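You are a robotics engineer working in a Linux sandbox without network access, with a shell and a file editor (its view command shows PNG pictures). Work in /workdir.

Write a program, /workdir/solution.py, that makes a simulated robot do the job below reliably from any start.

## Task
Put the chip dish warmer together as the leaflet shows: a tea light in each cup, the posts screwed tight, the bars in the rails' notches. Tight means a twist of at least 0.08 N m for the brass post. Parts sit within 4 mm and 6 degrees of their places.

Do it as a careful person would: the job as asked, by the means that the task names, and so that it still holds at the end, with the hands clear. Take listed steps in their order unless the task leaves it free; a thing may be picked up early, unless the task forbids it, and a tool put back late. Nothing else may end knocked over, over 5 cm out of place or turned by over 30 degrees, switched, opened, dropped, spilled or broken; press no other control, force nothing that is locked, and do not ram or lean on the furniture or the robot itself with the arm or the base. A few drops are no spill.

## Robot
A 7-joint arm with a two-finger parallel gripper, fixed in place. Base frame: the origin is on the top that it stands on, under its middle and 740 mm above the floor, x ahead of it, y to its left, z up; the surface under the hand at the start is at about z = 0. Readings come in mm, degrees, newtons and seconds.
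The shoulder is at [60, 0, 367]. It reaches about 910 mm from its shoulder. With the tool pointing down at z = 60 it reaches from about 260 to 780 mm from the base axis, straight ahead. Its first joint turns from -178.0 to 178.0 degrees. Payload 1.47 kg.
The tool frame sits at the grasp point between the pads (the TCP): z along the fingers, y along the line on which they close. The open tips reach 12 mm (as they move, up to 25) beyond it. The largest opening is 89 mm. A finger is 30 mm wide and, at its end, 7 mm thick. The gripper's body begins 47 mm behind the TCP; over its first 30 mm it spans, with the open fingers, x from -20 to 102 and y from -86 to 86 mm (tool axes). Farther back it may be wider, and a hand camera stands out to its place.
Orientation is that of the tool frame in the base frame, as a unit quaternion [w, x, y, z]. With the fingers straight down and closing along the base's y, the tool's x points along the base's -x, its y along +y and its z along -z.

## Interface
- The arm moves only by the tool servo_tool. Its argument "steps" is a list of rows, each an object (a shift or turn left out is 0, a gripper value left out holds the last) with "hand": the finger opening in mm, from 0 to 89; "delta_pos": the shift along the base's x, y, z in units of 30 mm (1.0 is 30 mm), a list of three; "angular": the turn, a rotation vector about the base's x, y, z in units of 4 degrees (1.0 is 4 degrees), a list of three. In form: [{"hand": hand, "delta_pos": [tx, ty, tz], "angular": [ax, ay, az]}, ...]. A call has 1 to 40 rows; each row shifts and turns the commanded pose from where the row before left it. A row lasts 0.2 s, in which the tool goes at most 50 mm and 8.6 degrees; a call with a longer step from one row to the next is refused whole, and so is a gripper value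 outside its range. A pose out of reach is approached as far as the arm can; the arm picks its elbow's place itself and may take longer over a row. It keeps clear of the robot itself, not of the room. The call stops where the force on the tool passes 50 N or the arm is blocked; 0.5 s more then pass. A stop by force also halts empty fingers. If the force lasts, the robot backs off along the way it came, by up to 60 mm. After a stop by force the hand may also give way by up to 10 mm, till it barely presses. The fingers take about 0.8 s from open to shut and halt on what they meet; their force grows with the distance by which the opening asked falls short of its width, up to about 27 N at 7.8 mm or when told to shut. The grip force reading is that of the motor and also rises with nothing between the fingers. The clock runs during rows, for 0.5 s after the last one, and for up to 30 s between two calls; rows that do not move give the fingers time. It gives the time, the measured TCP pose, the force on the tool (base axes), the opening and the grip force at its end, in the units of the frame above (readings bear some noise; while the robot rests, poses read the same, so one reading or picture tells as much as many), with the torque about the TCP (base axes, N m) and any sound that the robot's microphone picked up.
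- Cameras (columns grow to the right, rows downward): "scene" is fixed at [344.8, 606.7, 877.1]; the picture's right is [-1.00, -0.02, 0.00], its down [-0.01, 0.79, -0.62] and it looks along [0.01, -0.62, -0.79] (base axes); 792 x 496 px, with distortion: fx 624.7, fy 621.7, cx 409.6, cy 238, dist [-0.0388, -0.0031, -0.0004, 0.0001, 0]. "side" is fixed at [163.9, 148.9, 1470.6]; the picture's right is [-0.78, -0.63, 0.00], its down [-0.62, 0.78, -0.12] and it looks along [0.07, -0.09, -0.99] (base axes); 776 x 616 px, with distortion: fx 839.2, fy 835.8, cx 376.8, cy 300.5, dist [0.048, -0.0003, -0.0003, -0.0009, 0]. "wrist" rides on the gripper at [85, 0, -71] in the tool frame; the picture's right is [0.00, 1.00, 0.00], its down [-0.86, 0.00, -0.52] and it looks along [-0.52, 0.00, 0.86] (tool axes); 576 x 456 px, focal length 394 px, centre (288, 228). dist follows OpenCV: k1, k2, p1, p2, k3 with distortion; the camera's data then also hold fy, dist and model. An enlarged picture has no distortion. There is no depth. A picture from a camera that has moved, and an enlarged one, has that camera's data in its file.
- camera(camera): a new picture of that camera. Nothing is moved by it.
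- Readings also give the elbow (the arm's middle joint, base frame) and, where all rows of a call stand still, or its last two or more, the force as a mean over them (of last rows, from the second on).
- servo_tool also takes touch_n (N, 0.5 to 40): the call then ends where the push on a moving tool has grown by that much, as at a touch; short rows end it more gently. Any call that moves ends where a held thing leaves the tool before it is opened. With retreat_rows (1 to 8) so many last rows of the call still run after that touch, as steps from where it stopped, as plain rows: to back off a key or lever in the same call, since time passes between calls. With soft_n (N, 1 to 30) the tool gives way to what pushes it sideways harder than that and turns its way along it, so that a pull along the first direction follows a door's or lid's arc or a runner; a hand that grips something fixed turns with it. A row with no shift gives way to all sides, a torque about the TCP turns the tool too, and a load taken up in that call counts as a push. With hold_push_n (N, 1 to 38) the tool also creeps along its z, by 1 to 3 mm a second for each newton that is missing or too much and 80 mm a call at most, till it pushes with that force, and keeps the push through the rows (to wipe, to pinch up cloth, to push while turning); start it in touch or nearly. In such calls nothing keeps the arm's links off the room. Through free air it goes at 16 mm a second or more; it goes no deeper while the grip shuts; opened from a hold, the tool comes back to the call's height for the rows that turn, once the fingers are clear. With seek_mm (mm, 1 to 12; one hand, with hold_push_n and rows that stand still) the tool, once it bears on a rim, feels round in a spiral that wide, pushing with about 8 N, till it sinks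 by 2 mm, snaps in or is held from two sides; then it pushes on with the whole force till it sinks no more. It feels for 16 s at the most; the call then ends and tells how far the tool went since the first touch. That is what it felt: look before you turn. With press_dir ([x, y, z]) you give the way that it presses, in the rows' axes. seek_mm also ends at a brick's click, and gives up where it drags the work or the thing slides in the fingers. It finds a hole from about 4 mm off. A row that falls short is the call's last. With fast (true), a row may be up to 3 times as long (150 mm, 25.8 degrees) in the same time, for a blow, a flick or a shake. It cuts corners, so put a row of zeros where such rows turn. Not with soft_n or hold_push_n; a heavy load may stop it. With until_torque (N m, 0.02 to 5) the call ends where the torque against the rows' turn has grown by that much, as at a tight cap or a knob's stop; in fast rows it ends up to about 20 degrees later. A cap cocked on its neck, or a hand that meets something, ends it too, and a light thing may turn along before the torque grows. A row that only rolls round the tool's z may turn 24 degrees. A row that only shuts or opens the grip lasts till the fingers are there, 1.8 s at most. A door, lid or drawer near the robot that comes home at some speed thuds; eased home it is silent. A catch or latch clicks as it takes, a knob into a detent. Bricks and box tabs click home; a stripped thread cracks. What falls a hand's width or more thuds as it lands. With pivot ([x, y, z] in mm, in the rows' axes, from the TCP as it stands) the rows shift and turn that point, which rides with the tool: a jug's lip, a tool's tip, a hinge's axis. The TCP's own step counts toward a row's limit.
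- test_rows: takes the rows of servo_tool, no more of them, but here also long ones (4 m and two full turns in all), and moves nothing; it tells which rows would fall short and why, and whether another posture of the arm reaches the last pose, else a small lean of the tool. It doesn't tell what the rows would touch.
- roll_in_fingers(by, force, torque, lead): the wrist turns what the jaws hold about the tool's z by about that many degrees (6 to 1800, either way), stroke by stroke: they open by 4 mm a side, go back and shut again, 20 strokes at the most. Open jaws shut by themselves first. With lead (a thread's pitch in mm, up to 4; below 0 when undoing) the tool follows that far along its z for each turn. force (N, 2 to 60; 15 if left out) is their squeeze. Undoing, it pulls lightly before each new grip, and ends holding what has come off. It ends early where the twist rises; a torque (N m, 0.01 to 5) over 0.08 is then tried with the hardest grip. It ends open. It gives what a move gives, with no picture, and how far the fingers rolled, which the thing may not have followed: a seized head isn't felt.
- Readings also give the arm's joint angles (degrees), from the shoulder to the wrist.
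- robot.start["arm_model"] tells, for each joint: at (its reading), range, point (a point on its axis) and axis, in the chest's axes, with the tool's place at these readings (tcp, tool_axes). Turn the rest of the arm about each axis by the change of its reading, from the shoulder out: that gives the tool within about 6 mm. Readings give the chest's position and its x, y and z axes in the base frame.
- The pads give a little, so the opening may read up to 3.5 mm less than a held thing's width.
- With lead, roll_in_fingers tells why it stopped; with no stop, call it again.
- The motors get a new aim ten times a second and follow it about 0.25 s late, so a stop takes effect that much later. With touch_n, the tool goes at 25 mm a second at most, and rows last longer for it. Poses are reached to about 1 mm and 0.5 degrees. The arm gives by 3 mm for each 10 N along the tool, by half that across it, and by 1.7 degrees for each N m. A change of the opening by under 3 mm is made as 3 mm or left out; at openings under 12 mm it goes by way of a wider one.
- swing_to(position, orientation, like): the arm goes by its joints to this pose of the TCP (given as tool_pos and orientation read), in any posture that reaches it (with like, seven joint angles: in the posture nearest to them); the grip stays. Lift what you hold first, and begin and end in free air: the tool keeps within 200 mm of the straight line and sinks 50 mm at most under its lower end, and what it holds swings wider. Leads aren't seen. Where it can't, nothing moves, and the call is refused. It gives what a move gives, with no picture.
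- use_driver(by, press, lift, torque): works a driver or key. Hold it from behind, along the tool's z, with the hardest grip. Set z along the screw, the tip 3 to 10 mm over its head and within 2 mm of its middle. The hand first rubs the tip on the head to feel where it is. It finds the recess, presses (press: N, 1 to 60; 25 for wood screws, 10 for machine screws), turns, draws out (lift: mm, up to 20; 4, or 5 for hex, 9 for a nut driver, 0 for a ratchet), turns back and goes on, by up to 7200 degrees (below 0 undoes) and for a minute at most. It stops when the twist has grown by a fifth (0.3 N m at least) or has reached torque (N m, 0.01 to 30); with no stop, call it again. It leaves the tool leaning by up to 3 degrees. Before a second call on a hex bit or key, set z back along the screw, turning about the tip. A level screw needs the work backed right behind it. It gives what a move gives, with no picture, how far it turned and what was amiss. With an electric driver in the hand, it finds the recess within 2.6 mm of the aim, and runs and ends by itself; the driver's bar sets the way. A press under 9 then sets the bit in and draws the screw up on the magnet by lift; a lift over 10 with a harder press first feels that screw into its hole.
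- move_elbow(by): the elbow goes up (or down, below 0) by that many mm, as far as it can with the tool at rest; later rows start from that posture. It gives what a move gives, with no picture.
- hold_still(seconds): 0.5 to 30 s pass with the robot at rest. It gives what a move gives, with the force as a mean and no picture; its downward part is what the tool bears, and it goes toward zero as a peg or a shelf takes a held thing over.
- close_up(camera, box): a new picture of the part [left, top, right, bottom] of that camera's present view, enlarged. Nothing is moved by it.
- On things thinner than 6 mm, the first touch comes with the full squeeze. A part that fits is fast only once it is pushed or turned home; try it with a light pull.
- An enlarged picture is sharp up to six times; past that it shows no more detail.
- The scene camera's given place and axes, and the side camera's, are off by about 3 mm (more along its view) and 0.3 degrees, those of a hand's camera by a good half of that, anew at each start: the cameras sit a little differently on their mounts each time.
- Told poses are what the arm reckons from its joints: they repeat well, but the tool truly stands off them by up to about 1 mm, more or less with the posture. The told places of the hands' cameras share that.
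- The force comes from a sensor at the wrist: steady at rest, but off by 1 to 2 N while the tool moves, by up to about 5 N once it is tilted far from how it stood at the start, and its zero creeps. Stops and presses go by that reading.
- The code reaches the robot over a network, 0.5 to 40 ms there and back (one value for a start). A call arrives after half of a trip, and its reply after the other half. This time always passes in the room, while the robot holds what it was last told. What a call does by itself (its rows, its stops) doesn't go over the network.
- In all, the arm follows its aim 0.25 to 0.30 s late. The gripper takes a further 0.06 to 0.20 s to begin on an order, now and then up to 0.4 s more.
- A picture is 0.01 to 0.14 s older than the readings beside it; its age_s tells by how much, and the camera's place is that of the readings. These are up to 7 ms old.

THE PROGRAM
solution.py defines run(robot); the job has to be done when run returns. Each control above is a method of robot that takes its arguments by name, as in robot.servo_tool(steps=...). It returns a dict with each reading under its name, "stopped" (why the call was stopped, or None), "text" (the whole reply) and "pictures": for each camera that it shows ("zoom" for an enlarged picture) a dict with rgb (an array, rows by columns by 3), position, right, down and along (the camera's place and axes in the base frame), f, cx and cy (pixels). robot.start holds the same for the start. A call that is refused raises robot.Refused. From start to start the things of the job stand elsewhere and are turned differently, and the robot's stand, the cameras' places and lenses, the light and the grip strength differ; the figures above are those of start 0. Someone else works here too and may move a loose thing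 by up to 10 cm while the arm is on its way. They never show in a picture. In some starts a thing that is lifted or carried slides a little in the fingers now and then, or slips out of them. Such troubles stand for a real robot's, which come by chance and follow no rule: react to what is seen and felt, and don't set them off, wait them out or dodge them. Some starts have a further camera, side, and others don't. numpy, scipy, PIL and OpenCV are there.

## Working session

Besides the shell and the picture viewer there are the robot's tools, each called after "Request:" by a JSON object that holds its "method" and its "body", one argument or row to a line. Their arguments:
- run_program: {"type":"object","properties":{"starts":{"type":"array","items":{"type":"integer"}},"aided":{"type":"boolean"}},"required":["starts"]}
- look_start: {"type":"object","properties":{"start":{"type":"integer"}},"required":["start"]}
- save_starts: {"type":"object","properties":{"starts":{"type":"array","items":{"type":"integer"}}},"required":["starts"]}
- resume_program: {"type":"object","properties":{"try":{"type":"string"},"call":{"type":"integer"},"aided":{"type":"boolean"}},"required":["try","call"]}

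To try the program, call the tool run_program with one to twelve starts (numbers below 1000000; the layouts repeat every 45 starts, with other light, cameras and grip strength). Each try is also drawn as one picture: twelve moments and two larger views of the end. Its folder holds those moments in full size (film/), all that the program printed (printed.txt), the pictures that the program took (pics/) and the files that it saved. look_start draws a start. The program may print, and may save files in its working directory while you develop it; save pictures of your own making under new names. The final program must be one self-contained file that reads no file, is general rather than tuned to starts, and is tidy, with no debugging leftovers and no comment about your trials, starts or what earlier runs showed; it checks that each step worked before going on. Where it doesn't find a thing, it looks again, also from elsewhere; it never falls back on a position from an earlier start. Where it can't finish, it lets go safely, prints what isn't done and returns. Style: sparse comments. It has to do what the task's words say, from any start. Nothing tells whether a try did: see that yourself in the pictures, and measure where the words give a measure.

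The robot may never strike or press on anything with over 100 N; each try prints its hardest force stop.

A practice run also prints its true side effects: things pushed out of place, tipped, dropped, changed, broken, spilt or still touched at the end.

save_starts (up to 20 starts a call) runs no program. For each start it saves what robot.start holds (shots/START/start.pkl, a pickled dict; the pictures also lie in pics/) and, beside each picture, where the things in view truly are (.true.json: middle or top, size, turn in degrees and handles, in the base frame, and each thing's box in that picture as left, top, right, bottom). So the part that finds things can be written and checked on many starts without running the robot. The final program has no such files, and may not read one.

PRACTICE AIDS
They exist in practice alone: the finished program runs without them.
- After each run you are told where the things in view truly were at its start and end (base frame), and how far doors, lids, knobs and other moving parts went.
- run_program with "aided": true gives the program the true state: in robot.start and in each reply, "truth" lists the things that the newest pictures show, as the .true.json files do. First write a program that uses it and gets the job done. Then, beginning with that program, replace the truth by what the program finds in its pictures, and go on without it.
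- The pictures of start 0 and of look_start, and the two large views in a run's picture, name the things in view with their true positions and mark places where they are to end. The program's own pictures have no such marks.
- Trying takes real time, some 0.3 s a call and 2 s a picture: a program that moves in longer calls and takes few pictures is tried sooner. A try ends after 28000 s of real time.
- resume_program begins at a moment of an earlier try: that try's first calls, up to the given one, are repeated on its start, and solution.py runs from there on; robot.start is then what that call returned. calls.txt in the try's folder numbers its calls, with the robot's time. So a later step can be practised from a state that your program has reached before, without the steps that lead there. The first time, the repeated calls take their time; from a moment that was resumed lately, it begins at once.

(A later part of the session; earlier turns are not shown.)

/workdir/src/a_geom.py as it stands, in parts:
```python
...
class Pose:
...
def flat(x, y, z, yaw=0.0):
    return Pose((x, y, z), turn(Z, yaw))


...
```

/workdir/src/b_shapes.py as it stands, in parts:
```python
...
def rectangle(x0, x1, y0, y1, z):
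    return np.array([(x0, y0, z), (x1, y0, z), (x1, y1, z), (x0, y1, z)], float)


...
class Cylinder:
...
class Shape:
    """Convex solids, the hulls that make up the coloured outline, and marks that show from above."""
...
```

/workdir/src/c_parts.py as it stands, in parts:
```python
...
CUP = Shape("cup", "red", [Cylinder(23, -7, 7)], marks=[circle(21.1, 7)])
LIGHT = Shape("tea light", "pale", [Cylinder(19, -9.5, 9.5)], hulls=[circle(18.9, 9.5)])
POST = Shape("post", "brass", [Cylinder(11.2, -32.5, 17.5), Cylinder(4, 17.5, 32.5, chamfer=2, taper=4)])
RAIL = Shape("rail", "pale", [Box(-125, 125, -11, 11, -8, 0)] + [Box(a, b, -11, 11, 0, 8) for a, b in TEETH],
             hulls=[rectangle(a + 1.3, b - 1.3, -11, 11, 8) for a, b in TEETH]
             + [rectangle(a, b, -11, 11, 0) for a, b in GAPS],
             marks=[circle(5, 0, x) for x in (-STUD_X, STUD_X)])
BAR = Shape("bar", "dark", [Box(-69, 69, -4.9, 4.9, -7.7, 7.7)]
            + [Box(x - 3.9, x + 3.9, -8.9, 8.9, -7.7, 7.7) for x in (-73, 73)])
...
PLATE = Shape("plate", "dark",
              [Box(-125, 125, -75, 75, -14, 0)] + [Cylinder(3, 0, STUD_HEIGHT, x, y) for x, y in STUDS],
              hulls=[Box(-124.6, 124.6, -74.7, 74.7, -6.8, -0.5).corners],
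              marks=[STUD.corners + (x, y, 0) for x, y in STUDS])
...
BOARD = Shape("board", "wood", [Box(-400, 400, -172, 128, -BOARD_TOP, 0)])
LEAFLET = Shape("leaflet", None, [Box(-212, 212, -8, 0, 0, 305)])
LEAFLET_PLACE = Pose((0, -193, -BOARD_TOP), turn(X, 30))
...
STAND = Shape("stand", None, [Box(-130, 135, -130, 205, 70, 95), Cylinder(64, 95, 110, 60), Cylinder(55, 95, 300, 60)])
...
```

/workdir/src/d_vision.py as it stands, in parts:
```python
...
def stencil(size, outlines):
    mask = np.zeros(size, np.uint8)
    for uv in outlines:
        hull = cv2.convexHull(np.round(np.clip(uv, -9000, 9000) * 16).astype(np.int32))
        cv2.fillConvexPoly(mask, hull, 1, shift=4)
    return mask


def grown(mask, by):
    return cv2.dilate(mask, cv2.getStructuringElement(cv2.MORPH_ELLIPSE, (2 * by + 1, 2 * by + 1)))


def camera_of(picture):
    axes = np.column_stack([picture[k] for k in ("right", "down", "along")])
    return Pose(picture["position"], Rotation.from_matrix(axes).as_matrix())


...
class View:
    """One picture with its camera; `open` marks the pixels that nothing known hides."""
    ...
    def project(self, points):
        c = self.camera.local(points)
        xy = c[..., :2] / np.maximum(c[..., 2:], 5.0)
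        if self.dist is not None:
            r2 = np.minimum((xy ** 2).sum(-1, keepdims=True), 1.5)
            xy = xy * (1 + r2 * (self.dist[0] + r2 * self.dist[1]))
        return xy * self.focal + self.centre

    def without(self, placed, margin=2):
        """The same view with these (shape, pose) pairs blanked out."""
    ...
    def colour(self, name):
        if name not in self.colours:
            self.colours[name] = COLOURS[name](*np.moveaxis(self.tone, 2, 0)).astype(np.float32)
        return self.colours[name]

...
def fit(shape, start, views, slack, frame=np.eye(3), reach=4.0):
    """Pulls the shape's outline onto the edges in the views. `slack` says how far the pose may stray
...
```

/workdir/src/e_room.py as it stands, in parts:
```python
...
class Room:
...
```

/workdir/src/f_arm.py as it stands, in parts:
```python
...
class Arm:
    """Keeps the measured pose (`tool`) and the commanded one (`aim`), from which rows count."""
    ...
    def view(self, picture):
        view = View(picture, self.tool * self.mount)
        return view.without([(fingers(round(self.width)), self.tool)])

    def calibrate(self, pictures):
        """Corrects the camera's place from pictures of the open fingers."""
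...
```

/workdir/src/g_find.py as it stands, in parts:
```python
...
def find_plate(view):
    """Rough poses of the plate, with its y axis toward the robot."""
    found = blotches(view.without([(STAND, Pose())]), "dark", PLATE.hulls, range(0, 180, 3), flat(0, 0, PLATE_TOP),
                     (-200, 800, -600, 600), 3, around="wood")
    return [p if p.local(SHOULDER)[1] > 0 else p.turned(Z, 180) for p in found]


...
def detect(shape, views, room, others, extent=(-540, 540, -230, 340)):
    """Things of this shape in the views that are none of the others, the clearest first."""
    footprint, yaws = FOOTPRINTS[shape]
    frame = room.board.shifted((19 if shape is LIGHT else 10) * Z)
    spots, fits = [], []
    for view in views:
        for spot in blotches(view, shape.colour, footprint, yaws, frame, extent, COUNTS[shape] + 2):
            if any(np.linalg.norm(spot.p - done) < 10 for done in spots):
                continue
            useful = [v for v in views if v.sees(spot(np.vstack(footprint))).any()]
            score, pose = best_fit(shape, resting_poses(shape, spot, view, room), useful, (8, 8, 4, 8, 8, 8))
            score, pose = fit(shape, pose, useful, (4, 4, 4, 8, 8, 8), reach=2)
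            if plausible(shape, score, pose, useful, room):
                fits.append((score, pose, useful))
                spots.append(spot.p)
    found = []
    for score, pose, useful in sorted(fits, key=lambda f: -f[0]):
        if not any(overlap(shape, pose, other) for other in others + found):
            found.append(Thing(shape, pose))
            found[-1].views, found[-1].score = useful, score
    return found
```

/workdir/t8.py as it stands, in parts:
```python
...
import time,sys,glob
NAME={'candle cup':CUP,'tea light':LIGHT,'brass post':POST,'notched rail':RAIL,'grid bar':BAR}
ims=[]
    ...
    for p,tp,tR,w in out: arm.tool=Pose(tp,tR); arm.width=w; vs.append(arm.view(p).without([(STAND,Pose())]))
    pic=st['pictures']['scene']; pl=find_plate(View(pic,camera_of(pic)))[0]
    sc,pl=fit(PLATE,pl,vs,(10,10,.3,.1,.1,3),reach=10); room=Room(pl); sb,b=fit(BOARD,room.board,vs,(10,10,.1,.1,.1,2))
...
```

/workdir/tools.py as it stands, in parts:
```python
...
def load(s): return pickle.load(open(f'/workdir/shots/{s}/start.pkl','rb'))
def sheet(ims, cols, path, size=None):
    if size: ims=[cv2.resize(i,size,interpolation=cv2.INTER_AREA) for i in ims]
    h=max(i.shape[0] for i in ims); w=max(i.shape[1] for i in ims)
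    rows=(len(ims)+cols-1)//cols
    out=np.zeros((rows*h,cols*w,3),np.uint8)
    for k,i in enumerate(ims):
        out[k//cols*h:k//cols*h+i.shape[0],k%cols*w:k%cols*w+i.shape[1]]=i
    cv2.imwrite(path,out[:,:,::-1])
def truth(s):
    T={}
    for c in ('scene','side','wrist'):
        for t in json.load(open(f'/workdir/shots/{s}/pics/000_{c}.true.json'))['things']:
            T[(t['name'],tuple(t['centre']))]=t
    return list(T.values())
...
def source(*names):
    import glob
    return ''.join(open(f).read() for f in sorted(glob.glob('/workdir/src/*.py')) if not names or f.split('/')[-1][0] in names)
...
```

```bash
cd /workdir && sed -i 's/useful = \[v for v in views if v.sees(spot(np.vstack(footprint))).any()\]/useful = [v for v in views if v is view or v.sees(spot(np.vstack(footprint))).any()]/' src/g_find.py && python3 t8.py runs/013_*
```

```text
== start 1 plate [ 227.4 -128.3   23.9] 44.83 0.25 board [-0.2  3.4 -0. ] 0.38
rail      3.3s  [0.51 f0.97 e1.0,-0.3 t0/0] [0.46 f0.88 e0.6,-0.5 t0/0] [0.24 f0.80 e32.7,-0.8 t1/0] [0.21 f0.82 e386.0,-9.9 t13/0] [0.16 f0.59 e131.6,-0.7 t0/0]
bar       2.5s  [0.59 f0.93 e0.8,-1.0 t3/0] [0.54 f0.96 e0.7,-0.7 t2/0] [0.51 f0.82 e233.4,-7.6 t98/0] [0.48 f0.94 e1.5,-0.1 t1/0] [0.44 f0.58 e351.1,1.1 t90/0] [0.40 f0.59 e419.6,1.4 t89/0] [0.39 f0.96 e0.9,0.0 t1/0] [0.39 f0.84 e29.0,-0.1 t2/0] [0.27 f0.90 e56.8,-0.1 t2/0] [0.25 f0.81 e546.6,-8.7 t90/0] [0.23 f0.58 e597.9,-10.6 t85/0] [0.22 f0.76 e29.3,-0.1 t1/0] [0.21 f0.62 e355.4,-4.9 t89/0] [0.17 f0.76 e79.3,-0.3 t1/0] [0.15 f0.61 e452.6,-9.7 t3/0]
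cup       0.7s  [0.47 f0.95 e1.5,1.7 t11/0] [0.37 f0.89 e1.1,0.3 t0/0] [0.31 f0.88 e1.6,2.3 t8/0]
post      2.3s  [0.49 f0.79 e0.4,-3.0 t88/90 h-180] [0.45 f0.67 e1.5,-0.4 t92/90 h0] [0.43 f0.61 e0.5,-1.5 t89/90 h-1] [0.39 f0.73 e0.9,-1.1 t91/90 h1]
tea light 0.5s  [0.73 f1.00 e0.9,2.6 t5/0] [0.62 f1.00 e1.3,-0.6 t34/34] [0.52 f0.98 e0.2,0.9 t1/0] [0.19 f0.64 e484.1,-11.9 t2/0] [0.18 f0.68 e493.2,4.2 t2/0]
== start 20 plate [250.4 223.5  24. ] 90.07 0.24 board [-2.9  1.5 -0. ] 0.39
rail      3.5s  [0.42 f0.85 e0.6,-0.0 t0/0] [0.41 f0.84 e0.1,-0.7 t1/0] [0.17 f0.95 e197.5,-11.5 t2/0] [0.15 f0.69 e135.2,11.3 t4/0]
bar       2.9s  [0.53 f0.93 e287.3,-9.4 t69/0] [0.48 f0.88 e348.7,-0.2 t1/0] [0.47 f0.95 e243.7,-9.4 t69/0] [0.37 f0.92 e10.7,0.1 t2/0] [0.35 f0.86 e26.9,0.1 t2/0] [0.31 f0.79 e27.5,1.3 t2/0] [0.30 f0.96 e494.4,-9.3 t90/0] [0.30 f0.94 e44.0,-0.2 t2/0] [0.27 f0.87 e28.4,2.3 t1/0] [0.27 f0.89 e58.3,0.0 t3/0] [0.26 f0.97 e6.1,3.8 t91/18] [0.25 f0.91 e604.4,-9.4 t87/0] [0.25 f0.77 e199.5,-9.0 t93/0] [0.23 f0.88 e597.0,-8.7 t88/0] [0.22 f0.73 e323.9,-2.1 t23/0] [0.19 f0.52 e136.6,1.4 t93/0] [0.16 f0.84 e659.9,-9.3 t89/0]
cup       0.6s  [0.45 f0.95 e1.0,-1.4 t0/0] [0.42 f0.93 e0.3,0.7 t1/0] [0.37 f0.90 e1.8,3.7 t11/0]
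post      2.5s  [0.52 f0.87 e1.4,1.5 t91/90 h-0] [0.50 f0.87 e1.3,1.6 t108/111 h-158] [0.41 f0.81 e1.4,-1.8 t86/86 h-179] [0.36 f0.75 e0.3,-1.1 t91/90 h178]
tea light 0.4s  [0.58 f0.95 e1.3,0.7 t2/0] [0.57 f1.00 e0.9,-1.9 t4/0] [0.51 f1.00 e1.4,-0.5 t0/0] [0.24 f0.60 e674.6,-11.0 t5/0] [0.18 f1.00 e175.7,-0.0 t4/0]
== start 23 plate [249.9 120.2  24.2] 90.16 0.39 board [ 0.5  1.9 -0. ] 0.38
rail      3.3s  [0.52 f0.93 e0.6,0.3 t0/0] [0.52 f0.97 e0.6,0.2 t0/0] [0.22 f0.71 e132.9,0.6 t0/0] [0.18 f0.92 e115.4,0.7 t10/0]
bar       2.9s  [0.54 f0.94 e0.5,0.9 t1/0] [0.53 f0.94 e0.1,0.9 t2/0] [0.52 f0.95 e0.2,0.9 t3/0] [0.46 f0.91 e2.3,1.4 t1/0] [0.41 f0.97 e387.4,0.3 t87/0] [0.40 f0.96 e231.9,0.1 t86/0] [0.39 f0.96 e226.5,-9.0 t86/0] [0.39 f0.93 e263.1,-8.4 t100/0] [0.37 f0.94 e316.7,2.0 t92/0] [0.36 f0.72 e28.1,1.0 t3/0] [0.35 f0.95 e458.8,0.7 t87/0] [0.30 f0.94 e76.7,0.9 t2/0] [0.25 f0.83 e530.8,-8.9 t90/0] [0.24 f0.91 e605.2,1.6 t89/0] [0.22 f0.80 e306.7,-2.6 t87/0] [0.22 f0.81 e386.9,-2.7 t23/0] [0.20 f0.76 e663.2,-9.2 t90/0] [0.20 f0.94 e140.4,-3.2 t24/0] [0.17 f0.74 e477.9,-4.0 t21/0]
cup       0.6s  [0.44 f0.94 e0.7,-0.7 t2/0] [0.33 f0.93 e1.2,0.5 t9/0] [0.31 f0.87 e0.8,-0.8 t8/0]
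post      2.4s  [0.57 f0.84 e2.4,-6.4 t101/90 h-139] [0.54 f0.82 e1.4,-1.7 t92/90 h3] [0.51 f0.77 e1.1,-0.8 t89/90 h-26] [0.46 f0.75 e1.3,-0.3 t89/90 h90]
tea light 0.5s  [0.74 f1.00 e0.9,-1.3 t1/0] [0.67 f1.00 e1.8,-2.0 t5/0] [0.66 f1.00 e0.8,-1.0 t35/34] [0.17 f0.62 e396.5,-13.0 t3/0] [0.17 f1.00 e185.0,-2.6 t20/0] [0.15 f0.74 e571.8,-11.2 t1/0]
== start 33 plate [261.5 -91.1  24. ] 45.07 0.26 board [-2.4  2.2 -0. ] 0.3
rail      3.3s  [0.47 f0.97 e1.4,-0.7 t0/0] [0.42 f0.96 e2.7,-2.1 t17/19] [0.28 f0.88 e13.8,0.2 t1/0] [0.24 f0.68 e129.0,0.2 t1/0] [0.16 f0.88 e162.6,1.2 t9/0]
bar       2.7s  [0.49 f0.94 e2.7,-0.9 t1/0] [0.48 f0.93 e1.5,0.8 t3/0] [0.48 f0.93 e1.8,-0.3 t1/0] [0.45 f0.98 e357.1,0.4 t84/0] [0.42 f0.97 e426.2,1.0 t85/0] [0.39 f0.92 e300.7,1.4 t91/0] [0.39 f0.91 e224.1,2.9 t87/0] [0.36 f0.90 e221.5,1.8 t93/0] [0.35 f0.96 e500.0,1.3 t87/0] [0.32 f0.91 e250.1,2.4 t97/0] [0.31 f0.80 e403.9,-4.8 t89/0] [0.27 f0.73 e345.4,-4.2 t96/0] [0.24 f0.76 e425.7,-4.4 t24/0] [0.24 f0.94 e78.7,0.3 t2/0] [0.20 f0.81 e596.5,1.4 t84/0] [0.20 f0.82 e601.0,1.1 t89/0] [0.19 f0.77 e591.3,-9.3 t86/0] [0.18 f0.65 e3.7,-4.0 t4/0] [0.15 f0.87 e86.5,-10.5 t2/0]
cup       0.6s  [0.48 f0.93 e1.5,-3.6 t26/25] [0.40 f0.95 e2.2,-2.1 t12/0] [0.28 f0.77 e1.7,-1.7 t8/0]
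post      2.5s  [0.52 f0.82 e1.6,-0.9 t89/90 h-113] [0.45 f0.73 e1.9,-1.1 t89/90 h-8] [0.44 f0.80 e1.5,-0.1 t89/90 h179] [0.24 f0.66 e21.3,4.0 t79/90 h132]
tea light 0.5s  [0.56 f1.00 e1.9,-0.7 t4/0] [0.55 f1.00 e1.5,-0.2 t7/0] [0.54 f1.00 e1.7,-2.7 t1/0] [0.17 f1.00 e183.7,-2.8 t21/0]
== start 5 plate [261.1 -92.3  23.7] 44.81 0.35 board [-0.4  2.7 -0. ] 0.34
rail      3.1s  [0.56 f0.98 e1.4,-0.6 t0/0] [0.52 f0.95 e0.5,-0.3 t0/0] [0.23 f0.99 e217.4,0.0 t10/0] [0.21 f0.61 e77.0,-0.5 t1/0] [0.19 f0.69 e126.1,-3.2 t3/0] [0.17 f0.56 e110.2,-1.0 t1/0]
bar       2.9s  [0.59 f0.93 e1.3,0.5 t2/0] [0.55 f0.94 e0.6,0.7 t3/0] [0.54 f0.92 e0.7,0.7 t1/0] [0.54 f0.94 e362.8,0.6 t83/0] [0.48 f0.94 e433.2,0.5 t83/0] [0.46 f0.93 e229.1,3.3 t97/0] [0.36 f0.91 e222.2,2.6 t98/0] [0.29 f0.76 e602.9,-10.1 t88/0] [0.27 f0.68 e348.7,-3.4 t85/0] [0.25 f0.93 e26.8,8.3 t91/90] [0.20 f0.51 e83.7,-0.5 t2/0] [0.20 f0.71 e460.9,-2.1 t93/0] [0.19 f0.60 e591.6,0.7 t88/0]
cup       0.6s  [0.44 f0.94 e1.1,-2.6 t1/0] [0.31 f0.80 e0.4,1.5 t8/0] [0.29 f0.80 e2.0,-5.2 t7/0]
post      3.1s  [0.53 f0.83 e1.1,-0.1 t0/0 h121] [0.53 f0.84 e0.5,-0.0 t74/75 h149] [0.51 f0.81 e0.4,-1.9 t89/90 h0] [0.46 f0.78 e0.3,0.2 t93/90 h89] [0.18 f0.50 e30.8,0.0 t92/90 h91]
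tea light 0.5s  [0.65 f1.00 e0.3,0.3 t1/0] [0.61 f1.00 e0.8,0.1 t6/0] [0.60 f1.00 e0.5,-1.3 t3/0] [0.18 f0.76 e413.2,-0.7 t8/0] [0.17 f1.00 e193.3,0.3 t1/0] [0.15 f0.93 e438.6,-0.2 t1/0]
== start 8 plate [250.  219.9  24. ] 89.83 0.27 board [-0.3  2.  -0. ] 0.39
rail      3.7s  [0.40 f0.83 e1.1,-0.3 t1/0] [0.38 f0.80 e0.7,0.1 t1/0] [0.28 f0.73 e134.5,-9.6 t4/0] [0.18 f0.99 e224.3,-13.1 t2/0]
bar       3.0s  [0.51 f0.79 e270.7,-10.9 t72/0] [0.50 f0.73 e330.7,-9.8 t7/0] [0.45 f0.94 e0.3,1.0 t3/0] [0.45 f0.85 e234.0,-10.9 t72/0] [0.42 f0.94 e0.2,1.4 t1/0] [0.33 f0.78 e32.0,0.9 t3/0] [0.30 f0.81 e224.7,0.9 t90/0] [0.28 f0.94 e14.3,9.4 t92/90] [0.27 f0.98 e516.3,0.6 t89/0] [0.27 f0.79 e599.0,0.7 t86/0] [0.27 f0.81 e602.4,0.8 t85/0] [0.24 f0.83 e27.6,2.3 t4/0] [0.23 f0.94 e52.7,0.5 t4/0] [0.23 f0.74 e591.6,-9.3 t86/0] [0.22 f0.50 e142.8,2.3 t93/0] [0.22 f0.74 e591.6,0.5 t88/0] [0.21 f0.89 e77.4,-0.1 t3/0]
cup       0.6s  [0.43 f0.96 e1.8,-0.5 t14/0] [0.34 f0.87 e0.4,0.1 t9/0] [0.26 f0.76 e1.4,-1.0 t8/0]
post      2.3s  [0.51 f0.87 e2.4,-5.2 t85/104 h-163] [0.49 f0.74 e0.6,-1.9 t91/90 h-180] [0.47 f0.82 e0.4,1.1 t91/90 h-1] [0.29 f0.56 e4.4,21.0 t13/90 h-72]
tea light 0.4s  [0.60 f0.94 e1.5,-1.2 t5/0] [0.56 f1.00 e0.3,0.1 t3/0] [0.51 f1.00 e0.5,0.2 t2/0] [0.20 f0.59 e649.2,-10.7 t5/0] [0.18 f1.00 e191.7,-0.0 t3/0] [0.16 f0.99 e250.7,-0.8 t5/0]
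```

```bash
cd /workdir && cat > t9.py <<'E'
from tools import *
G={}; exec(source(),G); globals().update(G)
ims=[]
for s,k in ((20,0),(20,4),(33,0),(33,3),(8,4)):
    st,out=pickle.load(open(f'runs/013_start{s}/survey.pkl','rb')); p=out[k][0]; v=View(p,camera_of(p))
    ims+=[p['rgb'],(255*np.dstack([v.colour('red'),v.colour('brass'),v.colour('pale')])).astype(np.uint8),(255*np.dstack([v.colour('wood')*.5,v.colour('dark'),v.colour('dark')])).astype(np.uint8)]
sheet([ims[j*3+i] for i in range(3) for j in range(5)],5,'v/a.png',(432,342))
E
python3 t9.py
```

```text
(no output)
```

View /workdir/v/a.png

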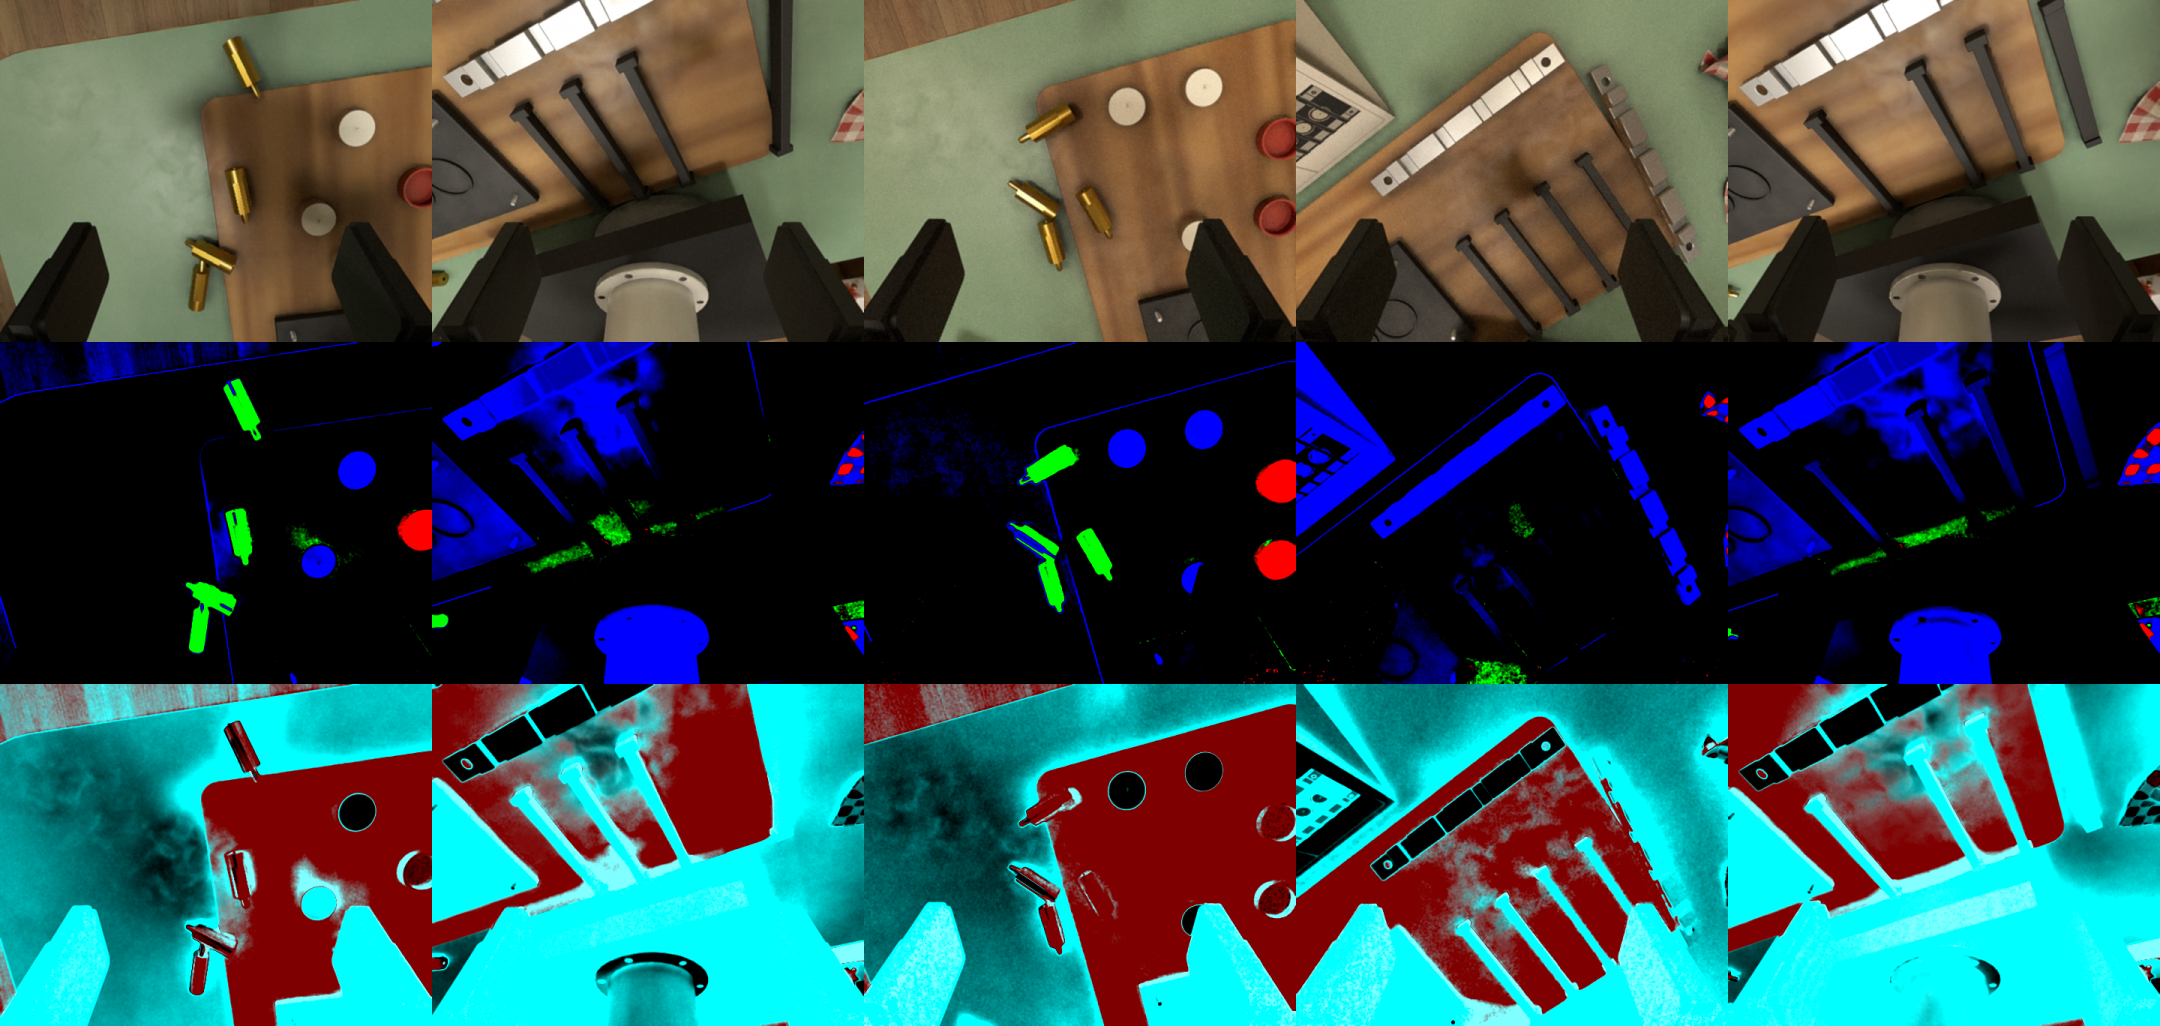

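```bash
cd /workdir && cat > t9.py <<'E'
from tools import *
G={}; exec(source(),G); globals().update(G)
import glob,collections
import matplotlib; matplotlib.use('Agg')
E
python3 t9.py 2>&1 | tail -1; cat > t9.py <<'E'
from tools import *
G={}; exec(source(),G); globals().update(G)
import glob,collections
NAME={'candle cup':CUP,'tea light':LIGHT,'brass post':POST,'notched rail':RAIL,'grid bar':BAR}
D=collections.defaultdict(list)
for f in glob.glob('runs/013_*'):
    s=int(f.split('start')[1]); st,out=pickle.load(open(f+'/survey.pkl','rb'))
    class R: start=st
    arm=Arm(R); arm.calibrate([o[0] for o in out]); vs=[]
    for p,tp,tR,w in out: arm.tool=Pose(tp,tR); arm.width=w; vs.append(arm.view(p).without([(STAND,Pose())],6))
    pic=st['pictures']['scene']; pl=find_plate(View(pic,camera_of(pic)))[0]
    sc,pl=fit(PLATE,pl,vs,(10,10,.3,.1,.1,3),reach=10); room=Room(pl); T=truth(s)
    P=[(PLATE,pl)]+[(NAME[t['name']],flat(*t['centre'],t['yaw']+90*(t['name']=='grid bar'))) for t in T if t['tilt']==0]
    blobs=[(Shape('',None,[Cylinder(40 if t['size'][0]<100 and t['size'][1]<100 else 90,-10,10)]),Pose(t['centre'])) for t in T if t['tilt']!=0]
    line=''
    for v in vs:
        M={}
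        for sh in (PLATE,CUP,LIGHT,RAIL,BAR): M[sh.name]=cv2.erode(stencil(v.open.shape,[v.project(p(h)) for x,p in P if x is sh for h in x.hulls]),np.ones((5,5)))*v.open>0
        fr=v.without(P+blobs+[(LEAFLET,room.board*LEAFLET_PLACE)],4).open>0; b=stencil(v.open.shape,[v.project(room.board(BOARD.corners))])
        tb=stencil(v.open.shape,[v.project(room.board(rectangle(-470,470,-220,250,-10)))])
        M['wood']=fr&(cv2.erode(b,np.ones((15,15)))>0); M['green']=fr&(grown(b,6)==0)&(tb>0)
        L,a,bb=np.moveaxis(v.tone,2,0); g=np.percentile(L[v.open>0],65)
        line+=f' g{g:.2f}'+(' pl'+str(np.median(v.tone[M['plate']],0)[1:].round(2)) if M['plate'].sum()>500 else '')
        for k,m in M.items():
            x=v.tone[m]-[g,0,0]
            if len(x): D[k].append(x[np.random.choice(len(x),min(len(x),1500))])
    print(s,line)
col={'plate':(128,128,128),'cup':(255,0,0),'tea light':(255,255,255),'rail':(0,255,255),'bar':(255,0,255),'wood':(255,160,40),'green':(0,220,0)}
im=np.zeros((700,2100,3),np.uint8)
for k in ('wood','green','plate','cup','bar','rail','tea light'):
    x=np.vstack(D[k]); print(k,np.percentile(x,[2,10,50,90,98],axis=0).T.round(2).tolist()); x=x[np.random.choice(len(x),6000)]
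    for j,(p,q) in enumerate((((x[:,1]+.4)*500,(1-x[:,2])*500),((x[:,1]+.4)*500,(1-x[:,0])*230),((x[:,2]+.4)*500,(1-x[:,0])*230))):
        im[np.clip(q,0,699).astype(int),np.clip(p,0,699).astype(int)+700*j]=col[k]
for j in range(3):
    for t in np.arange(-.4,1,.2): cv2.putText(im,f'{t:.1f}',(int((t+.4)*500)+700*j,690),0,.4,(255,255,0))
    for t in np.arange(-2,1,.2): cv2.putText(im,f'{t:.1f}',(700*j,int((1-t)*(230 if j else 500))),0,.4,(255,255,0))
sheet([im],1,'v/a.png')
E
python3 t9.py
```

```text
ModuleNotFoundError: No module named 'matplotlib'
23  g4.72 pl[0.03 0.03] g4.81 pl[0.03 0.03] g4.64 pl[0.01 0.01] g4.81 pl[ 0.01 -0.  ] g4.64 pl[0.02 0.01]
20  g4.84 pl[-0.01  0.02] g4.77 pl[-0.03 -0.01] g4.71 pl[-0.03 -0.01] g4.60 pl[-0.03 -0.03] g4.74 pl[-0.03 -0.02]
33  g4.88 pl[0.02 0.02] g4.73 pl[0.02 0.03] g4.65 pl[0.01 0.  ] g4.78 pl[0.01 0.  ] g4.73 pl[0.01 0.01]
8  g4.95 pl[-0.  0.] g4.80 pl[-0.01 -0.  ] g4.80 pl[-0.02 -0.02] g4.80 pl[-0.02 -0.03] g4.78 pl[-0.02 -0.02]
5  g4.97 pl[0.02 0.03] g4.81 pl[0.03 0.04] g4.61 pl[0.01 0.02] g4.68 pl[0.01 0.01] g4.76 pl[0.02 0.02]
1  g4.92 pl[-0.02 -0.02] g4.90 pl[-0.01 -0.  ] g4.69 pl[-0.01 -0.01] g4.89 pl[-0.02 -0.03] g4.94 pl[-0.01 -0.02]
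wood [[-0.91, -0.51, -0.15, 0.07, 0.15], [0.14, 0.18, 0.24, 0.29, 0.32], [0.15, 0.21, 0.3, 0.4, 0.48]]
green [[-1.38, -0.95, 0.01, 0.17, 0.28], [-0.22, -0.2, -0.16, -0.11, 0.06], [0.09, 0.11, 0.16, 0.21, 0.37]]
plate [[-1.73, -0.99, -0.62, -0.37, -0.25], [-0.04, -0.03, 0.0, 0.03, 0.15], [-0.04, -0.03, 0.0, 0.05, 0.2]]
cup [[-1.69, -1.26, -0.6, -0.21, 0.04], [0.3, 0.49, 0.78, 1.02, 1.38], [0.03, 0.05, 0.16, 0.42, 0.58]]
bar [[-2.21, -1.94, -0.97, -0.5, -0.4], [-0.03, -0.02, 0.04, 0.24, 0.31], [-0.03, -0.02, 0.04, 0.3, 0.41]]
rail [[-0.67, 0.19, 0.52, 0.79, 0.88], [-0.08, -0.08, -0.02, 0.02, 0.18], [-0.11, -0.11, -0.01, 0.05, 0.24]]
tea light [[-0.22, 0.3, 0.55, 0.71, 0.75], [-0.07, -0.04, 0.0, 0.04, 0.04], [0.01, 0.02, 0.05, 0.09, 0.14]]
```

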